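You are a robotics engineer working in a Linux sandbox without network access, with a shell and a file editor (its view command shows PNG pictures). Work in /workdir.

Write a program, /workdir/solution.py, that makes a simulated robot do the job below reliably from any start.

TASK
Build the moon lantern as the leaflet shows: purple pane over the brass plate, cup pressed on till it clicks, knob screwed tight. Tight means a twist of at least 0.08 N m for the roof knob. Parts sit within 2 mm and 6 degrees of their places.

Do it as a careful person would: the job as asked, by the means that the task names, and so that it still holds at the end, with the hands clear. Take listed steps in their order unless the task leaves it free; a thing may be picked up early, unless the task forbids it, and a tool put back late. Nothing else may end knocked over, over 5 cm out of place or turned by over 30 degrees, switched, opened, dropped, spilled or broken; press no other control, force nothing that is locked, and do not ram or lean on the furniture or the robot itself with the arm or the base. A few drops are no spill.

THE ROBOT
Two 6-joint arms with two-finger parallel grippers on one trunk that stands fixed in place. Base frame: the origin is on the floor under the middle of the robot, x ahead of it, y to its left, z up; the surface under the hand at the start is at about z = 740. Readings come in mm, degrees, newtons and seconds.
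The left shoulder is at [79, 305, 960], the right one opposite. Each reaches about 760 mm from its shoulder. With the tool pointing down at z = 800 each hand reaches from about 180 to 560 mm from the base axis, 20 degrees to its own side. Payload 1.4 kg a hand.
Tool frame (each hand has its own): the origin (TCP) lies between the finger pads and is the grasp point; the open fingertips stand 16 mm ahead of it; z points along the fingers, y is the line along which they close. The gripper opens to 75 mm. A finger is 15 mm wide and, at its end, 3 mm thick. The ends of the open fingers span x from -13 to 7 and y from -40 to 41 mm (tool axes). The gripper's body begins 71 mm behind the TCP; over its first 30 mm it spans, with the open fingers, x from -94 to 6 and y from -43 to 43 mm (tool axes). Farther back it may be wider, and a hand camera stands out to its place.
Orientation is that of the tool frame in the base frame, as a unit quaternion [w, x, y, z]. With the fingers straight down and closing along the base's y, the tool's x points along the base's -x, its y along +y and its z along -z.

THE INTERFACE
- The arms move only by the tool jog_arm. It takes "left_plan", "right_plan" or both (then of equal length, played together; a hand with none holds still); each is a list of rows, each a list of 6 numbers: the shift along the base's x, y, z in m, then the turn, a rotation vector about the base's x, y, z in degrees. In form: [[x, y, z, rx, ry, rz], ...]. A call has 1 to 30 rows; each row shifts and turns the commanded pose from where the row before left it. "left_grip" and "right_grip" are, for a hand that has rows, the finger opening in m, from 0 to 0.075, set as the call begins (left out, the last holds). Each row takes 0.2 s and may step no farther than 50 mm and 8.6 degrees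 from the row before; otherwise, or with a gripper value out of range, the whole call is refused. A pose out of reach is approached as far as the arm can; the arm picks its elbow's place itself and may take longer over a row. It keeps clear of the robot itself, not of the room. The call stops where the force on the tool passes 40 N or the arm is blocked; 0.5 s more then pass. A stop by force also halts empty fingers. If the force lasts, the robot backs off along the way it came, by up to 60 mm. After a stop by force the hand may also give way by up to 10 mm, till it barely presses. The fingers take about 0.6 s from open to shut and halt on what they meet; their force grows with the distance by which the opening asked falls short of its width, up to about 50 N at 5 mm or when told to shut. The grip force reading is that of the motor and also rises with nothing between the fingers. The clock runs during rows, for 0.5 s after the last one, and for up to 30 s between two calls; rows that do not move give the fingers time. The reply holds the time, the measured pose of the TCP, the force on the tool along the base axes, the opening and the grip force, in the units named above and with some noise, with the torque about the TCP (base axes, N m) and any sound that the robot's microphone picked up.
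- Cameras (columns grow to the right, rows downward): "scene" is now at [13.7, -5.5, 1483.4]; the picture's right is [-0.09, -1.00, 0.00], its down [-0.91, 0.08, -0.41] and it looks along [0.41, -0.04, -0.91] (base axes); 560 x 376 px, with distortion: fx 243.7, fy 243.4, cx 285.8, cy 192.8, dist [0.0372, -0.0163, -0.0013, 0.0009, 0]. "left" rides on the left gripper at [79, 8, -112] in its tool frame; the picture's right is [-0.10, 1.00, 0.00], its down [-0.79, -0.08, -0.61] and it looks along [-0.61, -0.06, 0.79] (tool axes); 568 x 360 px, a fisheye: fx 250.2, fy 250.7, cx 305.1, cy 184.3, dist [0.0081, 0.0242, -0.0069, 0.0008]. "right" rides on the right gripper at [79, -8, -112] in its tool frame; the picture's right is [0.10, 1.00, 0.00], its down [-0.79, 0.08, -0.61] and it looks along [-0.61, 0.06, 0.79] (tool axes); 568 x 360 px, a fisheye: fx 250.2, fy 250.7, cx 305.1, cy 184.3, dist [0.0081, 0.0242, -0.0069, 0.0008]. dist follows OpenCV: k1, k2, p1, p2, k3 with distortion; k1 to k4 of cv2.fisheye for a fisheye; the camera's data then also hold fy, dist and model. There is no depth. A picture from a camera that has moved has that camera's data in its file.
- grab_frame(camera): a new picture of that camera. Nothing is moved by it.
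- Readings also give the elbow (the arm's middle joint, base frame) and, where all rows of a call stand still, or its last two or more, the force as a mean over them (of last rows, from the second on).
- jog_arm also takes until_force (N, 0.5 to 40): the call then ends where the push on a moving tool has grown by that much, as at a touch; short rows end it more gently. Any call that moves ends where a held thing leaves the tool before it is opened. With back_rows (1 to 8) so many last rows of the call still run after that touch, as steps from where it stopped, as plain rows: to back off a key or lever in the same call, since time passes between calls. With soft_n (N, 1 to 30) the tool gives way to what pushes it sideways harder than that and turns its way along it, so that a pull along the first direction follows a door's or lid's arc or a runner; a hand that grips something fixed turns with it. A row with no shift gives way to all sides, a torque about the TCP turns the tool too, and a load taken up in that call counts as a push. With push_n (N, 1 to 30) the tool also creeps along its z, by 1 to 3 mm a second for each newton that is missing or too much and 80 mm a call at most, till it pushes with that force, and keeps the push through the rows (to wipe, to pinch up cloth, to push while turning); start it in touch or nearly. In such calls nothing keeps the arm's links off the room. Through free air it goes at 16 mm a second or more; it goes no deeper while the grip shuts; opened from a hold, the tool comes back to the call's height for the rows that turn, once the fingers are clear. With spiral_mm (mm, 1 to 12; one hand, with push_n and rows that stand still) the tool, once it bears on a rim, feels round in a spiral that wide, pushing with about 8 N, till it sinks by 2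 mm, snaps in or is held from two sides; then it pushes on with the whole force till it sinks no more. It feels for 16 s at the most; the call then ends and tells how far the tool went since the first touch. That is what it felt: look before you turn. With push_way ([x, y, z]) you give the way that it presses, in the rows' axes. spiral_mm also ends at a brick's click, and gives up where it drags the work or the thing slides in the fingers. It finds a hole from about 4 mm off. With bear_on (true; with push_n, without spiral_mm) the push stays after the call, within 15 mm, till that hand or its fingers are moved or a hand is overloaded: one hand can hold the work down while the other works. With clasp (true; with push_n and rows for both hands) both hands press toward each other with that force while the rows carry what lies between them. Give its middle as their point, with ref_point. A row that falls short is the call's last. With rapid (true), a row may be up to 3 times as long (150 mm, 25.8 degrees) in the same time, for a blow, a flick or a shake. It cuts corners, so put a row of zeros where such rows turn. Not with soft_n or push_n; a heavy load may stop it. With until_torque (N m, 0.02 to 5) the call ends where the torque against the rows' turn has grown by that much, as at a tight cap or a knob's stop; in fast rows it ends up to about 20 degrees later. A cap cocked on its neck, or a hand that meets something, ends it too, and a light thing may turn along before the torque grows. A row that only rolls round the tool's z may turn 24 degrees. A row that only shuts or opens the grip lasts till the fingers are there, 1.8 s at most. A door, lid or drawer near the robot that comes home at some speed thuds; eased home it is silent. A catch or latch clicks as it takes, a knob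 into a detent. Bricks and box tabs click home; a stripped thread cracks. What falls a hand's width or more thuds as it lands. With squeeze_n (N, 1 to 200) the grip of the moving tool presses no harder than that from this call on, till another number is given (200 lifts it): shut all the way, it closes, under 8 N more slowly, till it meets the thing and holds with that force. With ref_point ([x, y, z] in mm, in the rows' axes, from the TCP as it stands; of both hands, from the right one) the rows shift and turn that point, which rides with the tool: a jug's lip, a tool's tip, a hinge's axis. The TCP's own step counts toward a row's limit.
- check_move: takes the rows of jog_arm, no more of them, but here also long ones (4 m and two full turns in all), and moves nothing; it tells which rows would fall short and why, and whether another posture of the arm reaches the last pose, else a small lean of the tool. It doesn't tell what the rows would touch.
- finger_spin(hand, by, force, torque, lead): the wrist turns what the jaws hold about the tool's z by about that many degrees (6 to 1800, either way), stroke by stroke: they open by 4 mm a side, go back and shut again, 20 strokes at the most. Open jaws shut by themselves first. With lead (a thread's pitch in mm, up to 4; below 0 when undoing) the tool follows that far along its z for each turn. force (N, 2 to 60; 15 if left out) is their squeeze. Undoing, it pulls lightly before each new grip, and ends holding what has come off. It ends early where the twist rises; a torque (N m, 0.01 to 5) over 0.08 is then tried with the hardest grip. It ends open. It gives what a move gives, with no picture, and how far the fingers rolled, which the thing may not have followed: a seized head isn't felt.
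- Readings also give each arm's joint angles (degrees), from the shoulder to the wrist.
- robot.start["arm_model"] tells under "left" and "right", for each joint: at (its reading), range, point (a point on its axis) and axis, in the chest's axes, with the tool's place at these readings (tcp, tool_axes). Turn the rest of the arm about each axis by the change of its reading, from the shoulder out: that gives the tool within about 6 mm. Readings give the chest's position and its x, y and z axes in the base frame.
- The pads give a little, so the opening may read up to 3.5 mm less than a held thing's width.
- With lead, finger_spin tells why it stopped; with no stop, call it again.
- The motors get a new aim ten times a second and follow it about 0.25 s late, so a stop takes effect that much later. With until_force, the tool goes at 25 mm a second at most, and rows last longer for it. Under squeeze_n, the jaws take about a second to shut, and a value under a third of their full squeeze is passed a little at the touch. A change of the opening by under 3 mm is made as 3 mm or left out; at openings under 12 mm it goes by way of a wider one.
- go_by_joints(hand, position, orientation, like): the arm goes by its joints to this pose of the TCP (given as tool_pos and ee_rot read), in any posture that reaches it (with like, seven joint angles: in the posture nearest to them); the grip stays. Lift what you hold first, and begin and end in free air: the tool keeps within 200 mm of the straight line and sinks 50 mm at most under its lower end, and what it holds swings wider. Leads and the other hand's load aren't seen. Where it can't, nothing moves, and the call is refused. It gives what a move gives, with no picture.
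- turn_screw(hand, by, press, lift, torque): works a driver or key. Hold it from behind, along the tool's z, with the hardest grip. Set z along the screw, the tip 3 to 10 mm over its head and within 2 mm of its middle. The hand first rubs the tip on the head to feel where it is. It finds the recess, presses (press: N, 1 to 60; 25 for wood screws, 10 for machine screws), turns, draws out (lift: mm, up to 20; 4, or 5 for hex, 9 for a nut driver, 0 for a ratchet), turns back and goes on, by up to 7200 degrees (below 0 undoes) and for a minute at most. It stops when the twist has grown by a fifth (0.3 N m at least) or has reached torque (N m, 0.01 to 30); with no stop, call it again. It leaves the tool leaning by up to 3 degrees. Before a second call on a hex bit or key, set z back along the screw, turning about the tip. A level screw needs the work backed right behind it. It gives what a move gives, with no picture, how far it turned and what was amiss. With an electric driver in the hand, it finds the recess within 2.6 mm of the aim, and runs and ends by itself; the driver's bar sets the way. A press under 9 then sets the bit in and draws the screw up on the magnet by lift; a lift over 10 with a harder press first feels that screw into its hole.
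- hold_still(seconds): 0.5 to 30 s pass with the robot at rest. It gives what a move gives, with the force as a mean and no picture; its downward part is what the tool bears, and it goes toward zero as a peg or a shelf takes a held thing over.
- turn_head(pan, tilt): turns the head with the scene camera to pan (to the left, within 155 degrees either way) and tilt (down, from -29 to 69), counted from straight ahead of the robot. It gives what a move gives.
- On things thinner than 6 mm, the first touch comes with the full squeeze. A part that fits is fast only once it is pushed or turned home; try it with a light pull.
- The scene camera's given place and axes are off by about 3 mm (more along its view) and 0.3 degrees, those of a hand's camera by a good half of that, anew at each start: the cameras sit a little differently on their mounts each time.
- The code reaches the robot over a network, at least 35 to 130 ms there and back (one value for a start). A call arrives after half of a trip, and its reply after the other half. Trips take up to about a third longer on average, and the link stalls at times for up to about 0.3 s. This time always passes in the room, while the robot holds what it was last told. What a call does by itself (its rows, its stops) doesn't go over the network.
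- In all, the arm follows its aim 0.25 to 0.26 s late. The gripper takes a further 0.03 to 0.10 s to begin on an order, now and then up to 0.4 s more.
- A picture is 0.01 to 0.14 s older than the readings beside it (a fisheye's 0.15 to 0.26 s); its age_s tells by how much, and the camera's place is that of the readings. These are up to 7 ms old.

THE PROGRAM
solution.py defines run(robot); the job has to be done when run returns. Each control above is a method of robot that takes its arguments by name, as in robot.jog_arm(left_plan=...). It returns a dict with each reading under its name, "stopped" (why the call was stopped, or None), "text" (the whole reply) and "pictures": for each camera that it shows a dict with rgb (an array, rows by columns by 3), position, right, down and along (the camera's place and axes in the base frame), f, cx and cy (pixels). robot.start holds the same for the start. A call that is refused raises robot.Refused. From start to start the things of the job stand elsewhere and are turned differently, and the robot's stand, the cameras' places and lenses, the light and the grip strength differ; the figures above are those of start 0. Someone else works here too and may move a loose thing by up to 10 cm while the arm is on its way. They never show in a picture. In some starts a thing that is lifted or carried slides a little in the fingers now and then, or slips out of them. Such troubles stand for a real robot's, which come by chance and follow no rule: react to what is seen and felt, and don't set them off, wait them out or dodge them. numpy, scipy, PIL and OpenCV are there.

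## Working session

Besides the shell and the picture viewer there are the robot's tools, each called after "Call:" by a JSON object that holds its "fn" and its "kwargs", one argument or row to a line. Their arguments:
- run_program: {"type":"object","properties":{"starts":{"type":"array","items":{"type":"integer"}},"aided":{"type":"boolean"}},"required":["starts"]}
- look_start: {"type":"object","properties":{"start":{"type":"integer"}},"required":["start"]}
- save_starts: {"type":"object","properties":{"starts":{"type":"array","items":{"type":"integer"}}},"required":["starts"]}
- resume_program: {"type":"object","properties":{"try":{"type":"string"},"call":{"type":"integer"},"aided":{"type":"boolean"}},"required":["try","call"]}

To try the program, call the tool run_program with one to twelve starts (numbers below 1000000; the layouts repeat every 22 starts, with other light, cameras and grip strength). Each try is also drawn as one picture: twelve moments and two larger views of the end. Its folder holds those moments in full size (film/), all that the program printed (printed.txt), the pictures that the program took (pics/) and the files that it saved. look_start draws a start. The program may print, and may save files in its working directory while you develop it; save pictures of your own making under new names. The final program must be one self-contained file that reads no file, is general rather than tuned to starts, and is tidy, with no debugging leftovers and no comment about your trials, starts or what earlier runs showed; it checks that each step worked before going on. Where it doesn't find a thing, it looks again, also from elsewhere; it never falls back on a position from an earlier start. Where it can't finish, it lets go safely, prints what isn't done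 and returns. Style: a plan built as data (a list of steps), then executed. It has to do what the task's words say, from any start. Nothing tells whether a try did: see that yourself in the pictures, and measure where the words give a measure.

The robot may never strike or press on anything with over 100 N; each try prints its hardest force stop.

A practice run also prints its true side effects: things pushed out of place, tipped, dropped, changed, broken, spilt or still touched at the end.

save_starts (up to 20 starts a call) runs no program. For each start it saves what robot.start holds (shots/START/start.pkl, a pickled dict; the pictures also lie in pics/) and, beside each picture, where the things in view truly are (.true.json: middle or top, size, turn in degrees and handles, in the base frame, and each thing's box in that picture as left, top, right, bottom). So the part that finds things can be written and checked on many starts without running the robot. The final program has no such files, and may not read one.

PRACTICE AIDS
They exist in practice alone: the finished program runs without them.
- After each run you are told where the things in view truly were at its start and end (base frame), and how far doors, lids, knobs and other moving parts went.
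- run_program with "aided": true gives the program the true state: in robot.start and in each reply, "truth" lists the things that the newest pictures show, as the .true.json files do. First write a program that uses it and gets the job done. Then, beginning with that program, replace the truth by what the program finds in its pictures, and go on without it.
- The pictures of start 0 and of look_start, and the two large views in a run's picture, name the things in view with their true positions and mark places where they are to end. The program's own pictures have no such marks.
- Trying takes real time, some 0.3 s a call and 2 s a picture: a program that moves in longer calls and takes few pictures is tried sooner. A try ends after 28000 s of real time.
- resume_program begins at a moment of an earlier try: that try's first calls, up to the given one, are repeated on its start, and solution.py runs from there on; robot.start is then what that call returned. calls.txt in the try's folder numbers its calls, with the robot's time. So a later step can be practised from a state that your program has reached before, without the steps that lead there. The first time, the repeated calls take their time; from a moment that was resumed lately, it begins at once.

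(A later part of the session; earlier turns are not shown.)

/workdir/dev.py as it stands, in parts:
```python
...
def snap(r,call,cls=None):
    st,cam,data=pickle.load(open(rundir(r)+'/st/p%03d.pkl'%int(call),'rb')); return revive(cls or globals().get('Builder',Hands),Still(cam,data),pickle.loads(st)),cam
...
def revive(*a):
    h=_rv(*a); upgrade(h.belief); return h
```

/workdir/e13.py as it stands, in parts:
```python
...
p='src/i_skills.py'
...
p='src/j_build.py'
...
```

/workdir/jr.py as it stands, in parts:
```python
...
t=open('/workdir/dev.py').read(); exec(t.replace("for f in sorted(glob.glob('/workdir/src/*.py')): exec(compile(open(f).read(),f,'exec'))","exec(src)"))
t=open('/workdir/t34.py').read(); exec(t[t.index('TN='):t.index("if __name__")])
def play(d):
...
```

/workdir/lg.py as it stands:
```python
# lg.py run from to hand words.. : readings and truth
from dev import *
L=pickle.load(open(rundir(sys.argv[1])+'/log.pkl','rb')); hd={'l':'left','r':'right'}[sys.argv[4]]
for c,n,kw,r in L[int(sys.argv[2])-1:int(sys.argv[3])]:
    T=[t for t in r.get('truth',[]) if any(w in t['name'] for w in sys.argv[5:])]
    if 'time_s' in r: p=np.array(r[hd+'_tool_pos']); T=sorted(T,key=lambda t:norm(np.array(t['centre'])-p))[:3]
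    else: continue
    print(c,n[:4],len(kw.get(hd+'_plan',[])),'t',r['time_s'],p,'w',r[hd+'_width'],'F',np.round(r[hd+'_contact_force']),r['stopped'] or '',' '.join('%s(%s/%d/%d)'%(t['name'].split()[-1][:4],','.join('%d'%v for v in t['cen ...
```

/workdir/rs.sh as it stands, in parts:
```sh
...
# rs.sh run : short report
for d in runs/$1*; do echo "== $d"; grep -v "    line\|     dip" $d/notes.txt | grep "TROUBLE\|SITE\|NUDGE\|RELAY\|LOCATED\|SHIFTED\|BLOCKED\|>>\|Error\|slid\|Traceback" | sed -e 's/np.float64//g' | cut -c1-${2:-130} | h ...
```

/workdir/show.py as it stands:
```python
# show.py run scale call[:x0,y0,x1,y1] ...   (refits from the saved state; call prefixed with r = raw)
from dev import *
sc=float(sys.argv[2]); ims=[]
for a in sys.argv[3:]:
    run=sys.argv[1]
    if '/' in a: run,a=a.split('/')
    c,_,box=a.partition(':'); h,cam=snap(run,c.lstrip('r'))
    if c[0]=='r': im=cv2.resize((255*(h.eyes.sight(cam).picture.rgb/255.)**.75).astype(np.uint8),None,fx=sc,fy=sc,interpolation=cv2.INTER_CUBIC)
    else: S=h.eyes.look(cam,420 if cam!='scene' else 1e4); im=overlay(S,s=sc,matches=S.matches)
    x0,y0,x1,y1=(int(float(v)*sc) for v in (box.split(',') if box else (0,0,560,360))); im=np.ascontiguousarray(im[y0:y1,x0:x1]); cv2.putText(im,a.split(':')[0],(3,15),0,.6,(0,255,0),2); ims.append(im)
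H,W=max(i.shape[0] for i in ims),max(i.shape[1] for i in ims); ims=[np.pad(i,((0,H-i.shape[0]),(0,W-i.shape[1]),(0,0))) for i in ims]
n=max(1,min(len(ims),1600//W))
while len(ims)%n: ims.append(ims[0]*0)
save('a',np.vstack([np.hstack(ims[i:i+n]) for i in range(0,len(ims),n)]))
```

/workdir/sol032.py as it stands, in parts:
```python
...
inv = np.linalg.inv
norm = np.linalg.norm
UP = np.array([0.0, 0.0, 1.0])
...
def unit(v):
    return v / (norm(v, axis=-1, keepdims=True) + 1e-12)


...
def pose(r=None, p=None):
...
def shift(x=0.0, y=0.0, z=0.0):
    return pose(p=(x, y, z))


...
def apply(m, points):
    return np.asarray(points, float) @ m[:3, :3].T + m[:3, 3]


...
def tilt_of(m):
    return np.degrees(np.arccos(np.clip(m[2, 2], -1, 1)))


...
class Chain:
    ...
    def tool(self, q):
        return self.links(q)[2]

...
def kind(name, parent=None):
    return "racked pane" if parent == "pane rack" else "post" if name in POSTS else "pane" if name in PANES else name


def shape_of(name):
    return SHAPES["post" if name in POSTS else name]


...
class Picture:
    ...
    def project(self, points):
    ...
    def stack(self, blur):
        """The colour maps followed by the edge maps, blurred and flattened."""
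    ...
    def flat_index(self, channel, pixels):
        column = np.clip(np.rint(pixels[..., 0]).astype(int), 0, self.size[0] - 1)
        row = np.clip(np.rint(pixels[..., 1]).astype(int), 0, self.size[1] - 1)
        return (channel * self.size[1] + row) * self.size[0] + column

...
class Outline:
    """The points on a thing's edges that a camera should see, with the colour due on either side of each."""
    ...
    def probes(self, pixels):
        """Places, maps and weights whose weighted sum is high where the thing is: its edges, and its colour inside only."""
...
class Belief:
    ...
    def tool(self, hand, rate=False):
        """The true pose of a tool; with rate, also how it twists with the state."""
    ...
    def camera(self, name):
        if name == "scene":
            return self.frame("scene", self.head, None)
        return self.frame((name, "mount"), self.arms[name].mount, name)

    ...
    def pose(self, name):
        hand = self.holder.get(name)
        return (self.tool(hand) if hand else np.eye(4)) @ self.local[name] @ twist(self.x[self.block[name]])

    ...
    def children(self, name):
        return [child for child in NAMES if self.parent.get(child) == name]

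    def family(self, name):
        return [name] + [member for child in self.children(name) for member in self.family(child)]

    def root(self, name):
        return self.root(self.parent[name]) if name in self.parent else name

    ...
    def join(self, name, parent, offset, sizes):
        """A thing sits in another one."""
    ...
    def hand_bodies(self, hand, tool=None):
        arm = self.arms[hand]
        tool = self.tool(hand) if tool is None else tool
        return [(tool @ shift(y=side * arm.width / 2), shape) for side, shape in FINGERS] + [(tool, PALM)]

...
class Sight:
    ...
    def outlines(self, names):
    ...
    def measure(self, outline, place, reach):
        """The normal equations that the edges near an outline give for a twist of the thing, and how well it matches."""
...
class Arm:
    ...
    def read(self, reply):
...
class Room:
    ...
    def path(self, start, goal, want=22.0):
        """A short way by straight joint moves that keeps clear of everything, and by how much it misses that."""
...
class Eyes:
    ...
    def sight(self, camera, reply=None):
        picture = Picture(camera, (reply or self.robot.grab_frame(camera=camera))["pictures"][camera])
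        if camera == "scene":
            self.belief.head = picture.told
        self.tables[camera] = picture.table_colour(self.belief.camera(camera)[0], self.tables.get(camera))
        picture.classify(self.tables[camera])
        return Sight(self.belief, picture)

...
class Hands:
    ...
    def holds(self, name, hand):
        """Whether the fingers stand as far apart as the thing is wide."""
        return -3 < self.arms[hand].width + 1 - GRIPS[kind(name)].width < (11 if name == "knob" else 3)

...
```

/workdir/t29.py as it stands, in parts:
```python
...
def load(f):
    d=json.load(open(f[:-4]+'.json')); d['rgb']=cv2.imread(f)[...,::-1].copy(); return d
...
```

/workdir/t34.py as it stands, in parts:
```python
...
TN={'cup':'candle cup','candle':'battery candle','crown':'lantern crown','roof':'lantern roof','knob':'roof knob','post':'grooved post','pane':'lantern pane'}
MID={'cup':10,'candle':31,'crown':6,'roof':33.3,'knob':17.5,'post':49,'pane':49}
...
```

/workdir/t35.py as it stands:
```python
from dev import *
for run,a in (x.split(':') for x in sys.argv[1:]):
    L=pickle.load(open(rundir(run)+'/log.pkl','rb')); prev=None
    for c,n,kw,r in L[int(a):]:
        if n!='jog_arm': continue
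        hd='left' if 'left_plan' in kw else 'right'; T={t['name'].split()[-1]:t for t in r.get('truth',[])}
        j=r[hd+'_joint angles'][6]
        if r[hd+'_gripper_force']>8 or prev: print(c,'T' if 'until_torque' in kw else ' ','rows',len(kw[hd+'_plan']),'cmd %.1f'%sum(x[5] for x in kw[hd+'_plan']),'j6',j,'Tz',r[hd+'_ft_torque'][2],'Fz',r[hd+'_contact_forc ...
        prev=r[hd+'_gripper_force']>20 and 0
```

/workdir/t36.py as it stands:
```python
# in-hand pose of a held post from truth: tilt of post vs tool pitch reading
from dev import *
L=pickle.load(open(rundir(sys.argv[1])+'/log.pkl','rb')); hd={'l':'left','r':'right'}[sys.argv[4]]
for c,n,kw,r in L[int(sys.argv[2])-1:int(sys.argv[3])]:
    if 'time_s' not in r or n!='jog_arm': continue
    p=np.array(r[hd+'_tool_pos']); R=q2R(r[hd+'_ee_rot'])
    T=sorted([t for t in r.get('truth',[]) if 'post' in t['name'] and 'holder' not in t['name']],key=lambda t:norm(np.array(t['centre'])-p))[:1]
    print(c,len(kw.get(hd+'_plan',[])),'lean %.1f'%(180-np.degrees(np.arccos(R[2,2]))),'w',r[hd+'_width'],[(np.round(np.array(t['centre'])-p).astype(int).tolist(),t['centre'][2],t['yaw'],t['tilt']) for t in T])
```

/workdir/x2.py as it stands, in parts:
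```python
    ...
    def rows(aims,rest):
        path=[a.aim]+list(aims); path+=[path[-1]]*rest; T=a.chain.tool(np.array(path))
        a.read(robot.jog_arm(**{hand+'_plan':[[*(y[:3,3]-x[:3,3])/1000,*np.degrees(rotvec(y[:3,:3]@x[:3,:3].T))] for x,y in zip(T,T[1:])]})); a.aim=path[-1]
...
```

```bash
cd /workdir && python t36.py 032_start56 133 150 l; python show.py 032_start56 2 138:150,60,450,330 140:150,60,450,330 2>&1 | tail -1; ls runs/032_start56/st | sed -n 40,48p
```

```text
133 18 lean 22.6 w 38.4 [([-3, 3, -13], 809.0, -90.0, 0)]
134 18 lean 22.4 w 38.4 [([-1, 2, -13], 809.0, -90.0, 0)]
136 1 lean 22.4 w 19.2 [([-1, 2, -13], 809.0, -90.0, 0)]
137 9 lean 23.3 w 19.2 [([-1, 2, -21], 830.0, -89.0, 3)]
139 22 lean 22.2 w 19.0 [([1, 8, -24], 831.0, -90.0, 2)]
141 17 lean 22.6 w 19.0 [([2, 9, -25], 823.0, -89.0, 3)]
143 20 lean 22.6 w 19.0 [([2, 9, -24], 823.0, -89.0, 3)]
144 20 lean 22.6 w 19.0 [([2, 9, -24], 823.0, -90.0, 3)]
145 20 lean 23.0 w 19.0 [([3, 9, -24], 823.0, -90.0, 3)]
147 8 lean 22.7 w 19.0 [([3, 9, -23], 823.0, -90.0, 3)]
148 8 lean 22.6 w 19.0 [([3, 8, -22], 823.0, -90.0, 3)]
149 8 lean 22.7 w 19.0 [([4, 10, -21], 823.0, -90.0, 2)]
150 10 lean 22.4 w 19.0 [([1, 10, -25], 824.0, -90.0, 2)]
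p058.pkl
p062.pkl
p065.pkl
p068.pkl
p075.pkl
p078.pkl
p080.pkl
p083.pkl
p086.pkl
```

```bash
cd /workdir && python lg.py 032_start56 136 140 l post | cut -c1-120; cat t34.py; python show.py 032_start56 2 135:180,40,440,360 138:180,40,440,360 140:180,40,440,360
```

```text
136 jog_ 1 t 313.6 [559.1 302.5 821.9] w 19.2 F [ 4.  1. -0.]  post(558,305,809/-90/0) post(558,245,809/0/0) hold(558,21
137 jog_ 9 t 316.1 [561.7 302.6 851.2] w 19.2 F [ 3.  0. -1.]  post(561,305,830/-89/3) post(558,245,809/0/0) post(558,18
139 jog_ 22 t 321.7 [375.1  -0.6 855.2] w 19.0 F [-3.  2. -2.]  post(376,7,831/-90/2) post(558,125,809/0/0) post(558,185
# error of the held part relative to the base, at the looks over the seat
from dev import *
TN={'cup':'candle cup','candle':'battery candle','crown':'lantern crown','roof':'lantern roof','knob':'roof knob','post':'grooved post','pane':'lantern pane'}
MID={'cup':10,'candle':31,'crown':6,'roof':33.3,'knob':17.5,'post':49,'pane':49}
def err(b,cam,truth):
    n=next((n for n in b.holder if b.holder[n]==cam and n not in b.parent),None)
    if n in(None,'base') or 'base' not in b.local or norm((b.pose(n)-b.pose('base'))[:2,3])>75: return
    m=apply(b.pose(n),[0,0,MID[kind(n)]]); T=[t for t in truth if t['name']==TN[kind(n)]]; B=[t for t in truth if t['name']=='lantern base']
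    if not T or not B: return
    t=min(T,key=lambda t:norm(t['centre']-m)); e=(m-apply(b.pose('base'),[0,0,14]))-(np.array(t['centre'])-B[0]['centre'])
    if norm(e)>15: return
    v=unit((m-b.camera(cam)[0][:3,3])*[1,1,0]); return n,np.array([e@v,e@np.cross(UP,v),e[2],tilt_of(b.pose(n))-t['tilt']]),180-tilt_of(b.tool(cam))
def report(R):
    for k in TN:
        rows=[(r,n,np.mean([x[1] for x in v],0),np.mean([x[2] for x in v])) for (r,n),v in R.items() if kind(n)==k]
        if rows: E=np.array([r[2] for r in rows]); print(k,'mean',E.mean(0).round(1),'sd',E.std(0).round(1),'|',' '.join('%s/%d:%s'%(r[0],r[3],','.join('%.1f'%x for x in r[2][[0,2]])) for r in rows)[:260])
if __name__=='__main__':
    R={}
    for d in sorted(glob.glob('/workdir/runs/%s*'%sys.argv[1])):
        L=pickle.load(open(d+'/log.pkl','rb')); run=d.split('/')[-1]
        for f in sorted(glob.glob(d+'/st/p*.pkl')):
            c=int(f[-7:-4]); h,cam=snap(run,c)
            if cam=='scene' or cam not in h.belief.holder.values(): continue
            e=err(h.belief,cam,L[c-1][3]['truth'])
            if e and len(R.setdefault((run[-2:],e[0]),[]))<3:
                h.eyes.look(cam,420); R[run[-2:],e[0]].append(err(h.belief,cam,L[c-1][3]['truth']))
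    report(R)
```

View /workdir/v/a.png

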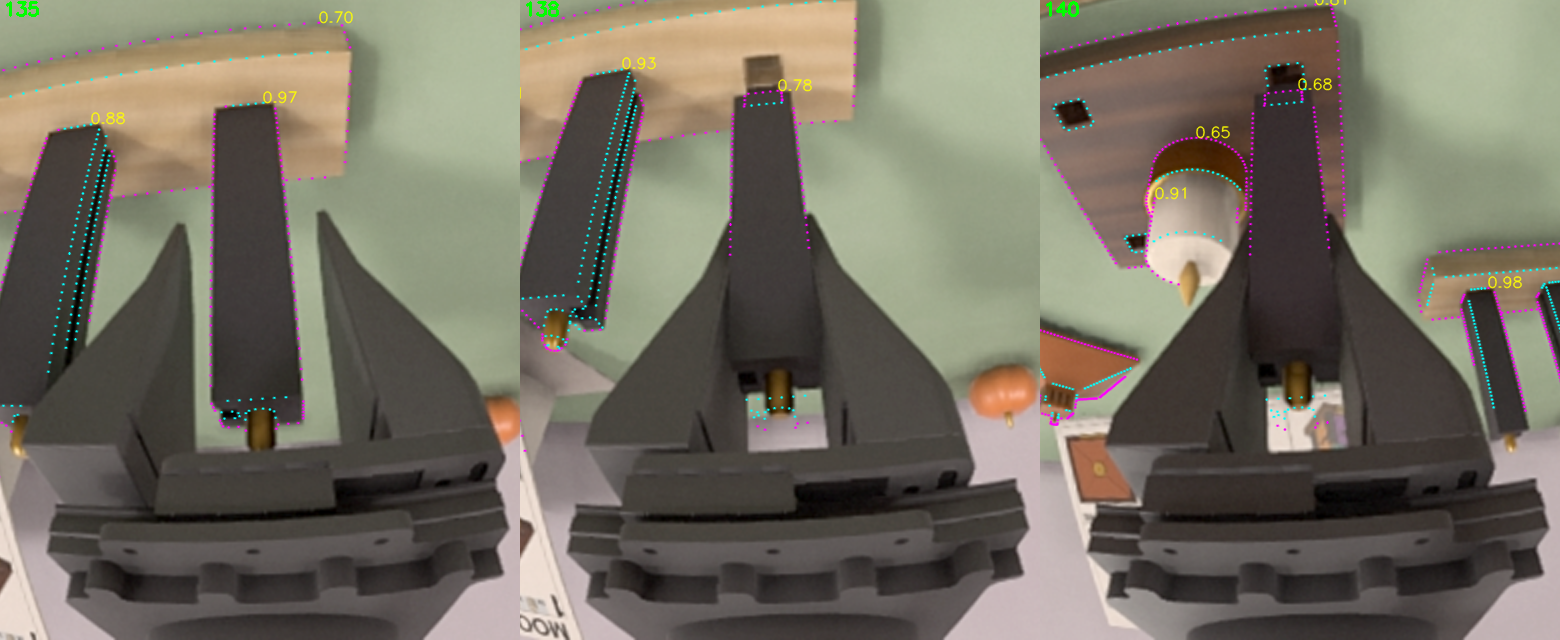

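```bash
cd /workdir && cat > t37.py <<'E'
# real slides: truth - belief (tool fixed, belief at take) for held things, change since the closing
from dev import *
t=open('/workdir/t34.py').read(); exec(t[t.index('TN='):t.index("def err")]); TN['base']='lantern base'; MID['base']=14
def scan(d):
    L=pickle.load(open(d+'/log.pkl','rb')); run=d.split('/')[-1]; cur={}; out=[]; last=None
    for f in sorted(glob.glob(d+'/st/p*.pkl')):
        c=int(f[-7:-4]); st=pickle.loads(pickle.load(open(f,'rb'))[0]); h=revive(Builder,None,st); b=h.belief
        held={b.root(n):hd for n,hd in b.holder.items()}
        for n in list(cur):
            if n not in held: out.append((n,cur.pop(n)))
        for n,hd in held.items():
            def e(bb,cc,local):
                P=bb.tool(hd)@local; m=apply(P,[0,0,MID[kind(n)]]); T=[t for t in L[cc-1][3]['truth'] if t['name']==TN[kind(n)]]
                if not T: return np.full(4,np.nan)
                t=min(T,key=lambda t:norm(t['centre']-m)); R=bb.tool(hd)[:3,:3]; v=unit(R[:,0]*[1,1,0]); dd=t['centre']-m
                return np.array([dd@v,dd@np.cross(UP,v),dd[2],t['tilt']-tilt_of(P)])
            if n not in cur: cur[n]=dict(local=inv(b.tool(hd))@b.pose(n),seq=[]); pb,pc=last; m=apply(pb.pose(n),[0,0,MID[kind(n)]]); T=[t for t in L[pc-1][3]['truth'] if t['name']==TN[kind(n)]]; cur[n]['z0']=min(T,key=lambda t:norm(t['centre']-m))['centre'][2]-m[2] if T else 0
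            cur[n]['seq'].append((c,e(b,c,cur[n]['local'])-[0,0,cur[n]['z0'],0]))
        last=(b,c)
    return out
if __name__=='__main__':
  for d in sorted(sum([glob.glob('/workdir/runs/%s*'%r) for r in sys.argv[1:]],[])):
    o=scan(d); print(d[-11:],len(o),'holds')
    for n,v in o:
        E=np.array([e for c,e in v['seq'][:3]])
        if np.nanmax(np.abs(E[:,2]))>2.5 or np.nanmax(np.abs(E[:,3]))>2.6: print('   ',n,' '.join('%d:%s'%(c,','.join('%.0f'%x for x in e)) for c,e in v['seq'][:5]))
E
python t37.py 031 032 2>&1 | grep -v Warn
```

```text
031_start33 3 holds
031_start36 9 holds
031_start37 14 holds
031_start38 5 holds
031_start41 14 holds
031_start42 15 holds
032_start49 18 holds
    roof 52:-1,-2,-4,2
    purple 327:0,2,-0,-0 329:-2,0,-6,1 331:-2,1,-6,2 335:-3,2,-6,2 342:-2,2,-5,2
032_start51 16 holds
032_start52 16 holds
    roof 49:1,2,0,-1 51:3,3,-3,-0
    post 1 117:-3,4,0,1 120:-2,-2,-4,0 122:-3,-0,-4,-1 128:-2,-1,-4,-1
    yellow 324:-1,1,-0,0 326:-2,1,-0,-0 328:-4,3,-5,1 333:-3,2,-5,1 339:-3,3,-5,1
    teal 370:1,2,0,0 372:2,2,-5,0 374:4,4,-5,1 378:2,2,-4,1 387:3,3,-5,1
032_start53 15 holds
    post 2 128:0,-1,1,1 130:-0,1,-4,0 132:-1,0,-4,1 134:-1,-0,-4,1 136:-2,0,-4,0
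    yellow 289:-3,4,-1,-0 291:-2,-1,-3,1 293:-3,-0,-2,1 297:-4,-0,-2,2 300:-3,-1,-3,2
    crown 361:-3,1,-0,0 363:-3,1,-4,1 365:-5,-1,-3,-1 368:-4,-1,-3,-2 370:-5,-1,-3,-2
032_start56 16 holds
    crown 65:-1,2,-0,1 68:1,-1,-5,4
    post 1 138:-2,-1,-8,2 140:-2,1,-10,1 142:-3,-1,-11,3 146:-4,0,-11,3 152:-2,-0,-10,2
    post 2 418:-2,-0,-0,1 420:-3,-0,-3,0 422:-5,-1,-2,1 425:-4,-1,-2,1 427:-4,-1,-2,1
    yellow 600:-0,-6,-3,-0 602:-4,-3,-7,0 604:-5,-1,-7,0 611:-6,0,-6,0 618:-5,0,-6,0
    crown 695:-1,0,-0,-0 697:-4,1,-3,2 699:-5,-1,-3,-1 702:-5,-1,-2,-2 706:-4,-1,-3,-2
    knob 757:-4,1,-1,0 760:-6,-2,-5,2 762:-6,-4,-5,2 764:-6,-3,-4,-1
032_start57 16 holds
```

```bash
cd /workdir && cat > t38.py <<'E'
# slide test on the first looks of each hold
from t37 import *
import multiprocessing as mp
def test(d):
    run=d.split('/')[-1]; rows=[]
    f=d+'/holds.pkl'
    if not os.path.exists(f): pickle.dump(scan(d),open(f,'wb'))
    for n,v in pickle.load(open(f,'rb')):
        for c,e in v['seq'][:2]:
            h,cam=snap(run,c); b=h.belief
            if b.holder.get(n)!=cam: continue
            zerr=e[2]-((b.pose(n)-b.tool(cam)@v['local'])@[0,0,MID[kind(n)],1])[2]
            S=h.eyes.sight(cam); names=b.family(n); O=S.outlines(names)
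            if not O: continue
            eye=b.camera(cam)[0]; sl=np.arange(-3,15.1,.75); M=[]
            for s in sl:
                M.append(np.average([S.measure(o,inv(eye)@shift(z=-s)@b.pose(m),1.5)[2] for m,o in O.items()],weights=[o.rim.sum() for o in O.values()]))
            rows.append((run[-2:],c,n,zerr,e[3],sl,np.array(M)))
    return rows
if __name__=='__main__':
    ds=sorted(glob.glob('/workdir/runs/03[12]*'))
    with mp.Pool(2) as P: R=sum(P.map(test,ds,1),[])
    pickle.dump(R,open('t38.pkl','wb'))
E
time python t38.py 2>&1 | grep -v Warn; cat > t39.py <<'E'
from dev import *
R=pickle.load(open('t38.pkl','rb')); quiet={}
for run,c,n,z,tl,sl,M in R:
    near=M[np.abs(sl)<=.8].max(); far=np.where(sl>=2,M,0); s=sl[far.argmax()]; g=far.max()-near
    if z<-2.2 or g>0: print(run,c,n,'true %.1f'%-z,'best',s,'gain %.2f'%g,'m %.2f'%far.max())
    else: quiet.setdefault(kind(n),[]).append(g)
print({k:(len(v),np.round(np.percentile(v,[50,90,100]),2)) for k,v in quiet.items()})
E
python t39.py
```

```text
36 95 candle true 2.3 best 7.5 gain -0.14 m 0.69
36 172 post 1 true 0.3 best 12.0 gain 0.01 m 0.88
41 216 purple true -0.1 best 4.5 gain 0.03 m 0.84
41 289 yellow true 0.3 best 3.0 gain 0.01 m 0.92
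42 94 post 1 true 0.2 best 12.75 gain 0.01 m 0.87
49 52 roof true 3.9 best 3.0 gain 0.15 m 0.85
49 327 purple true 0.4 best 2.25 gain 0.01 m 0.91
49 329 purple true 6.1 best 4.5 gain 0.01 m 0.90
49 435 teal true 0.4 best 3.0 gain 0.00 m 0.83
51 145 post 2 true -0.4 best 2.25 gain 0.00 m 0.81
51 326 orange true 0.5 best 2.25 gain 0.01 m 0.85
52 51 roof true 3.7 best 3.75 gain 0.46 m 0.96
52 120 post 1 true 4.1 best 4.5 gain 0.10 m 0.83
52 190 post 3 true 2.6 best 2.25 gain -0.02 m 0.90
52 372 teal true 4.9 best 3.75 gain 0.02 m 0.91
53 27 cup true 2.2 best 2.25 gain -0.26 m 0.59
53 130 post 2 true 4.8 best 4.5 gain 0.06 m 0.82
53 291 yellow true 2.5 best 2.25 gain 0.01 m 0.94
53 363 crown true 4.0 best 4.5 gain 0.23 m 0.76
56 68 crown true 5.5 best 8.25 gain 0.02 m 0.57
56 113 candle true 2.4 best 4.5 gain -0.05 m 0.70
56 138 post 1 true 8.1 best 6.0 gain 0.06 m 0.79
56 140 post 1 true 10.3 best 11.25 gain 0.06 m 0.76
56 420 post 2 true 3.1 best 2.25 gain 0.02 m 0.83
56 600 yellow true 3.3 best 2.25 gain 0.02 m 0.91
56 602 yellow true 5.8 best 4.5 gain 0.01 m 0.96
56 697 crown true 3.2 best 3.75 gain 0.16 m 0.75
56 760 knob true 5.2 best 5.25 gain 0.04 m 0.52
{'cup': (23, array([-0.22, -0.14, -0.12])), 'base': (25, array([-0.16, -0.11, -0.09])), 'candle': (23, array([-0.16, -0.08, -0.07])), 'post': (77, array([-0.04, -0.01, -0.  ])), 'pane': (66, array([-0.02, -0.01, -0.  ])), 'crown': (19, array([-0.2 , -0.1 , -0.07])), 'roof': (23, array([-0.31, -0.22, -0.19])), 'knob': (27, array([-0.18, -0.08, -0.  ]))}
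real	0m21.506s
user	0m39.137s
sys	0m1.457s
```

```bash
cd /workdir && python show.py 032_start49 2 327:200,20,420,340 329:200,20,420,340 032_start52/370:200,20,420,340 032_start52/372:200,20,420,340 2>&1 | tail -1; python - <<'E'
import cv2
im=cv2.imread('/workdir/v/a.png'); H,W=im.shape[:2]; print(H,W)
if H>700: im=cv2.hconcat([im[:H//2],im[H//2:,:W//3]]); cv2.imwrite('/workdir/v/a.png',im)
E
```

```text
1280 1320
```

View /workdir/v/a.png

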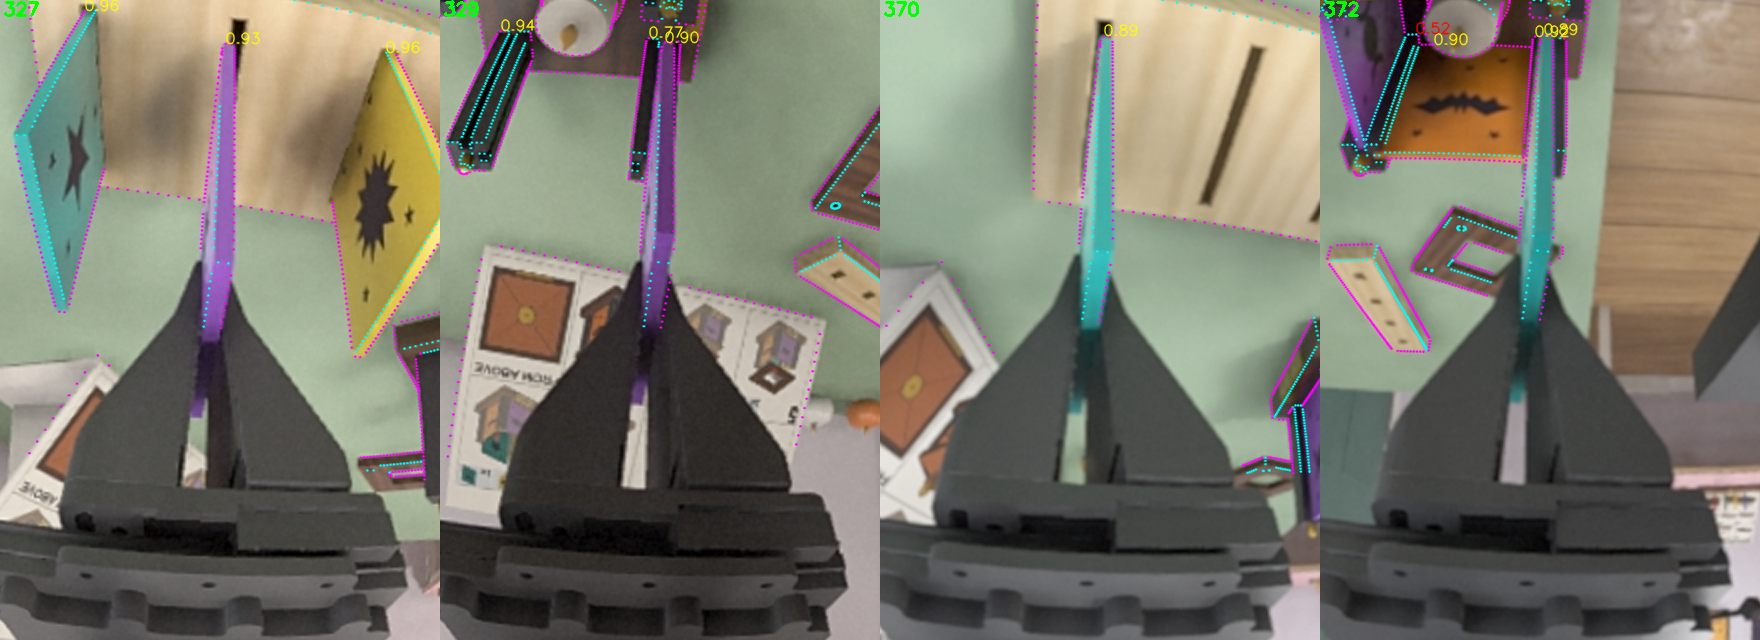

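```bash
cd /workdir && cat > t38.py <<'E'
# slide test on the first looks of each hold
from t37 import *
import multiprocessing as mp
MG=float(sys.argv[1]); BL=float(sys.argv[2])
def test(d):
    run=d.split('/')[-1]; rows=[]
    f=d+'/holds.pkl'
    if not os.path.exists(f): pickle.dump(scan(d),open(f,'wb'))
    for n,v in pickle.load(open(f,'rb')):
        for c,e in v['seq'][:2]:
            h,cam=snap(run,c); b=h.belief
            if b.holder.get(n)!=cam: continue
            zerr=e[2]-((b.pose(n)-b.tool(cam)@v['local'])@[0,0,MID[kind(n)],1])[2]
            S=h.eyes.sight(cam); p=S.picture; back=inv(b.camera(cam)[0]); sl=np.arange(-3,15.1,.5)
            o=Outline(p,shape_of(n),back@shift(z=-3)@b.pose(n),[(back@pl,sh,MG) for pl,sh in b.hand_bodies(cam)]+[(back@b.pose(m),shape_of(m),0) for m in b.children(n)])
            px=np.array([p.project(apply(back@shift(z=-s)@b.pose(n),o.points)) for s in sl])
            w=np.minimum(np.abs(((px[8]-px[6])*o.normals).sum(1)),1)**2
            spots,ch,wt=o.probes(px[0]); at=spots+(px-px[0])[:,:,None]
            V=p.stack(BL)[p.flat_index(ch,at)]*wt*w[:,None]
            rows.append((run[-2:],c,n,zerr,e[3],sl,V.sum(1)/w.sum(),w.sum()))
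    return rows
if __name__=='__main__':
    ds=sorted(glob.glob('/workdir/runs/03[12]*'))
    with mp.Pool(2) as P: R=sum(P.map(test,ds,1),[])
    pickle.dump(R,open('t38.pkl','wb'))
E
cat > t39.py <<'E'
from dev import *
R=pickle.load(open('t38.pkl','rb')); quiet={}; out=[]
for run,c,n,z,tl,sl,M,W in R:
    M=M@eval(sys.argv[1]) if len(sys.argv)>1 else M.sum(1)
    near=M[np.abs(sl)<=1].max(); far=np.where(sl>=2.5,M,-9); s=sl[far.argmax()]; g=far.max()-near
    if z<-2.9 or g>0.03: out.append('%s/%d %s t%.1f b%.1f g%.2f'%(run,c,n[:4],-z,s,g))
    else: quiet.setdefault(kind(n),[]).append((g,W))
print(' | '.join(out)); print({k:(np.round(np.percentile(np.array(v)[:,0],[50,90]),2).tolist(),round(np.median(np.array(v)[:,1]))) for k,v in quiet.items()})
E
python t38.py -0.5 0.8 2>&1 | grep -v Warn; python t39.py; python t39.py "np.array([0,1,1])"
```

```text
49/52 roof t3.9 b4.0 g0.35 | 49/244 post t0.7 b2.5 g0.06 | 49/329 purp t6.1 b3.5 g0.16 | 51/88 cand t1.2 b8.5 g0.09 | 52/51 roof t3.7 b5.0 g0.53 | 52/120 post t4.1 b5.0 g0.50 | 52/372 teal t4.9 b4.0 g0.38 | 53/130 post t4.8 b5.0 g0.48 | 53/363 crow t4.0 b5.0 g0.33 | 56/68 crow t5.5 b9.5 g0.24 | 56/111 cand t0.3 b11.0 g0.16 | 56/138 post t8.1 b9.5 g0.36 | 56/140 post t10.3 b11.5 g0.50 | 56/420 post t3.1 b3.0 g0.30 | 56/600 yell t3.3 b2.5 g0.11 | 56/602 yell t5.8 b4.5 g0.19 | 56/697 crow t3.2 b4.0 g0.16 | 56/760 knob t5.2 b5.5 g0.16
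{'cup': ([-0.46, -0.27], 70), 'base': ([-0.28, -0.18], 90), 'candle': ([-0.22, -0.11], 28), 'post': ([-0.12, -0.02], 48), 'pane': ([-0.23, -0.1], 5), 'crown': ([-0.3, -0.23], 161), 'roof': ([-0.14, -0.06], 146), 'knob': ([-0.26, -0.03], 50)}
33/74 cand t0.1 b9.0 g0.06 | 36/93 cand t-0.4 b8.0 g0.07 | 36/175 post t0.5 b6.5 g0.03 | 37/67 cand t0.0 b14.5 g0.07 | 37/69 cand t1.0 b15.0 g0.09 | 37/97 post t1.2 b3.0 g0.04 | 37/122 post t-0.3 b4.5 g0.06 | 37/124 post t0.4 b5.0 g0.04 | 37/354 roof t0.1 b2.5 g0.07 | 38/80 cand t2.0 b15.0 g0.05 | 41/100 post t0.1 b4.0 g0.12 | 41/103 post t0.5 b3.5 g0.06 | 41/130 post t0.8 b2.5 g0.05 | 41/191 post t0.1 b6.0 g0.05 | 41/219 purp t0.4 b3.5 g0.04 | 41/381 roof t-0.6 b3.5 g0.09 | 41/411 knob t0.2 b5.0 g0.04 | 42/68 cand t-0.1 b12.5 g0.07 | 42/70 cand t-0.3 b15.0 g0.03 | 42/128 post t0.5 b5.0 g0.07 | 42/177 post t0.0 b2.5 g0.05 | 42/383 roof t0.1 b2.5 g0.03 | 49/52 roof t3.9 b5.0 g0.23 | 49/135 cand t-0.2 b15.0 g0.05 | 49/137 cand t0.5 b2.5 g0.04 | 49/244 post t0.7 b6.0 g0.09 | 49/329 purp t6.1 b3.5 g0.10 | 49/501 roof t-0.2 b2.5 g0.04 | 49/503 roof t0.4 b3.0 g0.06 | 49/552 knob t0.5 b4.0 g0.04 | 51/88 cand t1.2 b14.5 g0.14 | 51/215 post t-0.3 b3.5 g0.05 | 51/326 oran t0.5 b5.5 g0.05 | 51/470 roof t-0.2 b3.0 g0.07 | 51/503 knob t-0.1 b5.0 g0.07 | 52/51 roof t3.7 b6.0 g0.32 | 52/71 base t1.1 b2.5 g0.08 | 52/94 cand t0.5 b3.0 g0.05 | 52/120 post t4.1 b6.0 g0.25 | 52/218 post t1.8 b6.0 g0.04 | 52/372 teal t4.9 b4.0 g0.12 | 52/475 knob t-0.1 b4.0 g0.14 | 52/477 knob t-0.5 b5.0 g0.16 | 53/73 cand t0.8 b13.5 g0.04 | 53/75 cand t2.2 b13.5 g0.04 | 53/130 post t4.8 b5.5 g0.36 | 53/363 crow t4.0 b5.5 g0.16 | 53/389 roof t0.0 b3.0 g0.06 | 56/68 crow t5.5 b10.5 g0.12 | 56/111 cand t0.3 b11.0 g0.22 | 56/113 cand t2.4 b5.5 g0.13 | 56/138 post t8.1 b9.5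 g0.22 | 56/140 post t10.3 b11.5 g0.34 | 56/418 post t0.2 b3.0 g0.04 | 56/420 post t3.1 b3.0 g0.12 | 56/600 yell t3.3 b2.5 g0.03 | 56/602 yell t5.8 b3.0 g0.07 | 56/697 crow t3.2 b5.0 g0.04 | 56/760 knob t5.2 b3.5 g0.03 | 57/123 cand t0.4 b14.5 g0.06 | 57/206 post t-0.2 b3.0 g0.06 | 57/239 post t0.4 b6.5 g0.06 | 57/270 post t0.3 b2.5 g0.09
{'cup': ([-0.22, -0.11], 70), 'base': ([-0.02, 0.02], 90), 'candle': ([-0.0, 0.02], 28), 'post': ([-0.0, 0.02], 48), 'pane': ([-0.05, 0.0], 5), 'crown': ([-0.06, -0.01], 161), 'roof': ([-0.01, 0.02], 106), 'knob': ([-0.08, 0.01], 50)}
```

```bash
cd /workdir && grep -v "    line\|     dip\|   press" runs/032_start57/notes.txt | sed 's/np.float64//g' | awk '/^\[(11[0-9]|12[0-9]|13[0-9])\]/' | cut -c1-170; grep "    line\|     dip\|   press" runs/032_start57/notes.txt | sed 's/np.float64//g' | awk '/^\[(12[0-9]|13[0-3])\]/' | cut -c1-100
```

```text
[111]    confirm base 0.74
[111]    error [0.0,0.0,0.0,0.0,0.0,0.0]
[111] ==== MARK bring the base within reach cpu 28
[111] PLAN candle 1.11 left 10.0
[111] travel right [130.0,-560.0,1000.0] 2 0
[112] travel left [310.0,482.0,835.0] 2 0
[114] pick candle [4.2,-3.1,1.7]
[119]   at [-1.6,-0.1,-1.1]
[121]   width 35.6
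[123] TROUBLE the left hand cannot reach [806. 280. 838.] 
[124] travel left [330.0,380.0,970.0] 1 0
[127] RECOVER {'pane rack': 0.92, 'post rack': 0.9, 'roof': 0.95, 'base': 0.87, 'crown': 0.9, 'knob': 0.95} None
[127] RELAY candle 1.86 left [308.0,452.0,740.0] beat inf
[127] travel left [309.0,453.0,795.0] 1 0
[131]    sink 3.94 0.16
[132]    sink 0.16 -0.08
[136]    confirm candle 0.9
[136]    error [0.0,0.0,0.0,0.0,0.0,0.0]
[136] ==== MARK set the candle in cpu 33
[136] PLAN candle 1.11 left 10.0
[136] travel left [300.0,443.0,835.0] 1 0
[138] pick candle [-1.0,0.1,0.3]
```

```bash
cd /workdir && sed 's/np.float64//g' runs/032_start57/notes.txt | awk '/^\[(2[4-9]|[3-5][0-9]|6[0-4])\]/' | grep -v "low:" | cut -c1-110 | head -70; python lg.py 032_start57 27 36 l cup base | cut -c1-140
```

```text
[24]   at [-1.6,1.1,-0.6]
[26]   width 42.4
[28] travel left [489.0,-7.0,810.0] 3 0
[31]     line [[3.1,3.2]] [4.8]
[32]     line [[3.6,3.7]] [4.7]
[33]     line [[1.2,0.9]] [4.6]
[34]     line [[1.1,0.6]] [4.7]
[35]      dip [[1.1,0.0]] [-2.4]
[36]      dip [[1.0,-0.7]] [-2.8]
[36]    BLOCKED 0.0 0.0 base(487,-3,754/-92/0)
[38]     line [[0.5,0.4]] [4.8]
[39]     line [[1.0,1.1]] [4.8]
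[40]      dip [[1.2,1.3]] [-1.7]
[41]      dip [[1.0,0.3]] [-2.2]
[41]    BLOCKED 0.0 0.0 base(487,-3,754/-92/0)
[43]     line [[0.0,-0.3]] [5.3]
[44]     line [[-0.0,-0.3]] [5.2]
[45]      dip [[0.0,-0.4]] [-1.2]
[46]      dip [[-0.6,-0.8]] [-1.3]
[46]    BLOCKED 1.5 0.0 base(487,-3,754/-92/0)
[48]     line [[-0.5,-0.4]] [4.3]
[49]     line [[-0.1,-0.1]] [4.4]
[50]      dip [[-0.1,-0.1]] [-2.3]
[51]      dip [[0.1,0.1]] [-2.6]
[51]    BLOCKED -1.5 0.0 base(487,-3,754/-92/0)
[53]     line [[-0.5,-0.4]] [4.4]
[54]     line [[-0.2,-0.3]] [4.3]
[55]      dip [[0.2,-0.2]] [-1.9]
[56]      dip [[0.3,-0.7]] [-2.4]
[57]      dip [[1.6,-1.9]] [-6.0]
[58]    press 6 [-1.8,-0.5,-1.2,1.0,0.3,0.2] base(487,-3,754/-92/0)
[59]    press 12 [-2.6,-0.7,-2.5,1.1,0.3,0.0] base(487,-3,754/-92/0)
[60]    >> jog_arm ['heard: snap']
[60]    press 18 [-2.1,1.2,-4.4,1.2,0.2,0.1] base(487,-3,754/-92/0)
[64]    confirm cup 0.8
[64]    error [-0.0,-0.1,0.1,-0.1,-0.1,0.0]
[64]    after base(487,-3,754/-92/0)
[64] ==== MARK press the cup on cpu 14
[64] SITE 45.05 24.39 [330.0,-50.0,740.0] -107.22
[64] RELAY crown 3.6 right [336.0,-548.0,740.0] beat inf
[64] travel left [130.0,560.0,1000.0] 2 0
27 jog_ 9 t 64.6 [581.3 112.4 775.4] w 42.4 F [ 2. -1. -1.]  cup(579,114,765/51/0) base(487,-3,754/-92/0)
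29 jog_ 21 t 69.8 [485.   -4.2 801.7] w 42.4 F [-1.  1. -2.]  cup(481,-5,791/65/1) base(487,-3,754/-92/0)
31 jog_ 20 t 74.7 [492.8  -0.8 794. ] w 42.4 F [ 1. -0. -2.]  cup(491,1,783/66/1) base(487,-3,754/-92/0)
33 jog_ 19 t 79.2 [491.3  -3.5 794. ] w 42.4 F [ 1. -1. -2.]  cup(489,-3,783/66/1) base(487,-3,754/-92/0)
35 jog_ 8 t 81.6 [489.5  -2.6 786.9] w 42.4 F [-4.  2.  1.]  cup(487,-2,777/66/0) base(487,-3,754/-92/0)
36 jog_ 8 t 83.8 [489.5  -3.1 786.4] w 42.4 F [-4.  1.  2.]  cup(487,-2,777/66/0) base(487,-3,754/-92/0)
```

```bash
cd /workdir && sed 's/np.float64//g' runs/032_start57/notes.txt | awk '/ARC/{f=1} f' | grep -v "low:" | cut -c1-190 | (head -12; echo ...; tail -12); grep -h "confirm" runs/032*/notes.txt | awk '{k=$3; v=$NF; a[k]=a[k]" "v} END{for(k in a) print k a[k]}'; grep -h "   error" runs/032*/notes.txt | sed 's/.*error //' | tr -d '[]' | awk -F, '{d=sqrt($1*$1+$2*$2+$3*$3); if(d>1) print}'
```

```text
[498] ARC 2.73 right 11
[498] travel left [130.0,560.0,1000.0] 2 0
[499] travel right [325.0,-55.0,997.0] 1 0
[502] pick knob [-3.5,0.6,0.6]
[505]   at [1.6,-0.7,0.6]
[507]   width 27.0
[512]   stroke 11 0.03 0.46 - 6.43 base(327,-51,754/-107/0) crow(327,-50,868/162/0) roof(327,-50,899/72/0) knob(327,-50,946/34/0)
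[514]   width 26.8
[519]   stroke 11 -0.01 0.06 - 5.77 base(327,-51,754/-107/0) crow(326,-50,868/162/0) roof(326,-50,899/71/1) knob(327,-50,946/-66/1)
[521]   width 26.5
[526]   stroke 11 0.07 -0.14 - 5.55 base(327,-51,754/-107/0) crow(326,-51,868/162/0) roof(326,-51,899/71/0) knob(326,-51,945/-165/0)
[528]   width 26.8
...
crown 0.7 0.77 0.85 0.86 0.83 0.86 0.73 0.85
orange 0.98 None 0.98 0.96 0.97 0.97 0.95
purple 0.96 None 0.95 0.95 0.95 0.97 0.96
base 0.71 0.76 0.7 0.81 0.81 0.74
yellow None 0.99 0.95 0.95 0.95 0.97 0.92
candle 0.93 0.86 0.91 0.91 0.76 0.9 0.89
knob 0.93 0.8 0.88 0.78 0.93 0.64 0.89 0.87 0.67 0.63
cup 0.78 0.8 0.85 0.7 0.77 0.8
roof 0.95 0.92 0.96 0.88 0.95 0.85 0.89 0.81 0.92
post 0.95 0.93 0.95 0.9 0.91 0.93 0.9 0.95 0.93 0.95 0.96 0.92 0.88 0.94 0.91 0.96 0.97 0.92 0.95 0.93 0.93 0.87 0.89 0.88 0.89
teal 0.96 None 0.97 0.96 0.96 0.98 0.96
```

View /workdir/runs/032_start57/film.png

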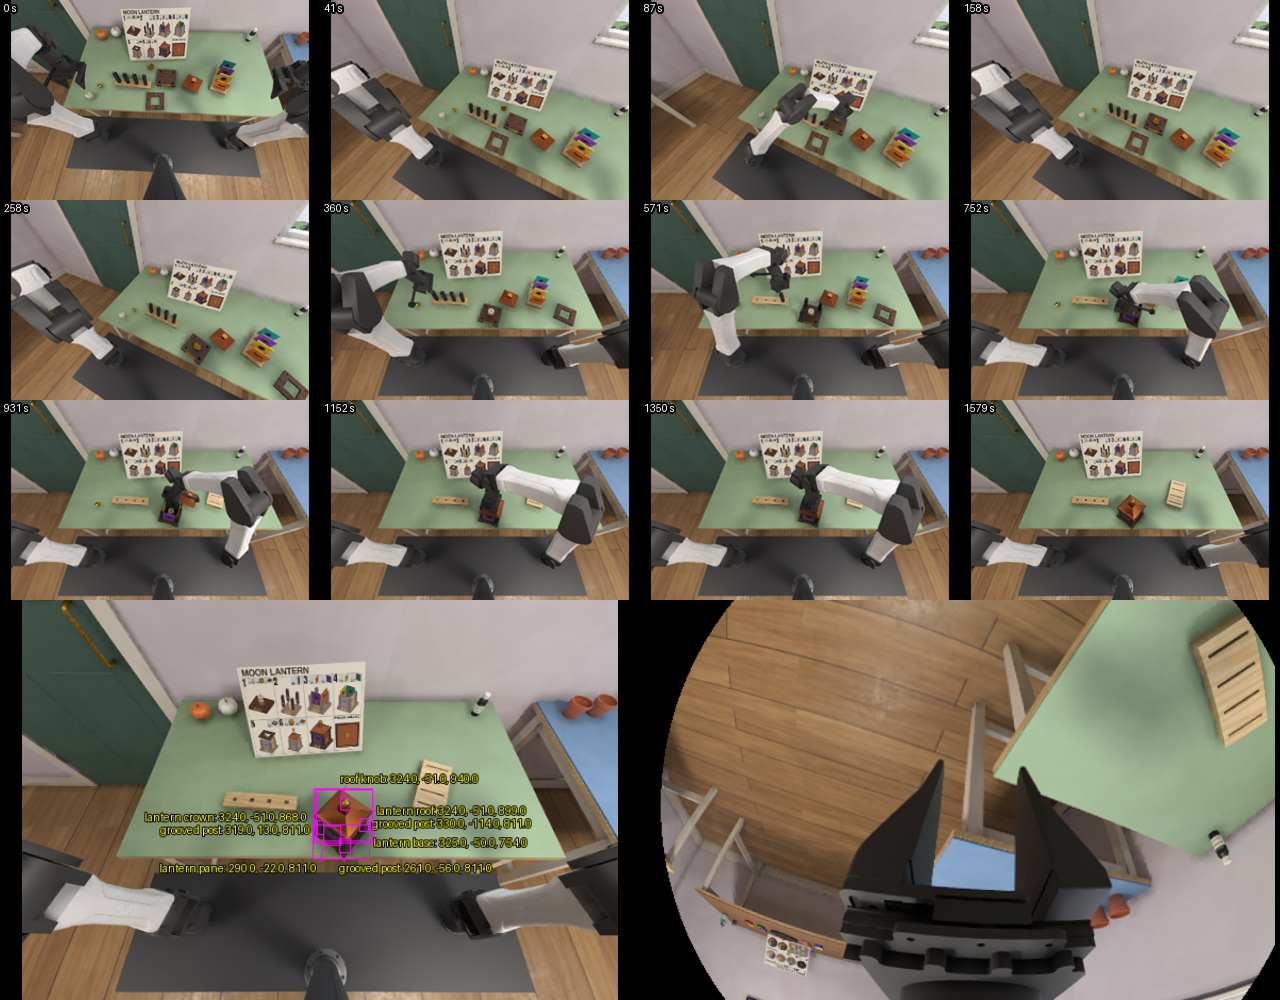

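```bash
cd /workdir && sed 's/np.float64//g' runs/032_start57/notes.txt | awk '/ARC/{f=1} f' | grep -v "low:\|width\|travel" | tail -16 | cut -c1-170; python t35.py 032_start57:635 | head -8
```

```text
[596]   stroke 11 0.01 0.13 - 2.88 base(327,-51,754/-107/0) crow(326,-51,868/162/0) roof(326,-51,899/71/0) knob(326,-51,942/-75/0)
[603]   stroke 11 0.05 -0.06 - 2.56 base(327,-51,754/-107/0) crow(326,-51,868/162/0) roof(326,-51,899/71/0) knob(326,-51,942/-174/0)
[610]   stroke 11 0.05 0.0 - 2.45 base(327,-51,754/-107/0) crow(326,-51,868/162/0) roof(325,-51,899/71/0) knob(325,-51,942/87/0)
[618]   stroke 11 0.06 0.13 - 2.04 base(327,-51,754/-107/0) crow(326,-51,868/162/0) roof(326,-51,899/71/0) knob(326,-51,942/-12/0)
[625]   stroke 11 0.05 0.02 - 1.65 base(327,-51,754/-108/0) crow(326,-50,868/161/0) roof(326,-50,899/71/0) knob(326,-50,941/-111/0)
[632]   stroke 11 0.13 -0.08 - 1.65 base(327,-51,754/-108/0) crow(326,-50,868/162/0) roof(326,-50,899/71/0) knob(326,-50,941/151/0)
[639]   stroke 11 0.04 -0.01 - 1.14 base(326,-51,754/-108/0) crow(326,-50,868/162/0) roof(326,-50,899/71/0) knob(326,-50,941/51/0)
[646]   stroke 11 0.11 0.11 - 0.79 base(326,-51,754/-108/0) crow(326,-50,868/162/0) roof(326,-50,899/71/0) knob(326,-50,940/-47/0)
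[653]   stroke 11 0.04 0.05 - 0.68 base(326,-51,754/-108/0) crow(326,-50,868/162/0) roof(326,-50,899/71/0) knob(326,-50,940/-146/0)
[659]   stroke 7 0.04 -0.14 - 0.23 base(326,-51,754/-108/0) crow(325,-51,868/162/0) roof(325,-51,899/71/0) knob(325,-51,940/155/0)
[665]   stroke 4 0.1 0.19 - 0.32 base(326,-51,754/-108/0) crow(326,-51,868/161/0) roof(326,-51,899/70/0) knob(326,-51,940/131/0)
[671]   stroke 4 0.37 22.51 - 0.53 base(325,-50,754/-130/0) crow(324,-50,868/139/0) roof(324,-50,899/48/0) knob(324,-50,940/109/0)
[671] TIGHT 22.51 -60.0
[671] TROUBLE the right hand cannot reach [324. -53. 983.] 
[675] RECOVER {'pane rack': 0.76, 'post rack': 0.86, 'base': 0.72} None
[675] ==== MARK take the hands away cpu 91
636 T rows 6 cmd -8.6 j6 -13.2 Tz 0.04 Fz 0.6 w 26.5 [(51.0, 941.0), (71.0, 899.0)] 
637   rows 3 cmd 0.5 j6 -13.3 Tz 0.05 Fz 0.1 w 26.5 [(51.0, 941.0), (71.0, 899.0)] 
641   rows 1 cmd 0.0 j6 -108.0 Tz 0.01 Fz 1.1 w 26.5 [(52.0, 940.0), (72.0, 899.0)] 
642 T rows 30 cmd -91.4 j6 -22.0 Tz 0.08 Fz -0.8 w 26.5 [(-38.0, 940.0), (71.0, 899.0)] 
643 T rows 6 cmd -8.6 j6 -13.3 Tz 0.11 Fz 0.6 w 26.5 [(-47.0, 940.0), (71.0, 899.0)] 
644   rows 3 cmd 0.5 j6 -13.4 Tz -0.02 Fz -1.2 w 26.5 [(-47.0, 940.0), (71.0, 899.0)] 
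648   rows 1 cmd 0.0 j6 -107.8 Tz 0.0 Fz 0.3 w 27.0 [(-47.0, 940.0), (72.0, 899.0)] 
649 T rows 30 cmd -94.7 j6 -19.5 Tz 0.1 Fz -0.6 w 27.0 [(-139.0, 940.0), (71.0, 899.0)] 
```

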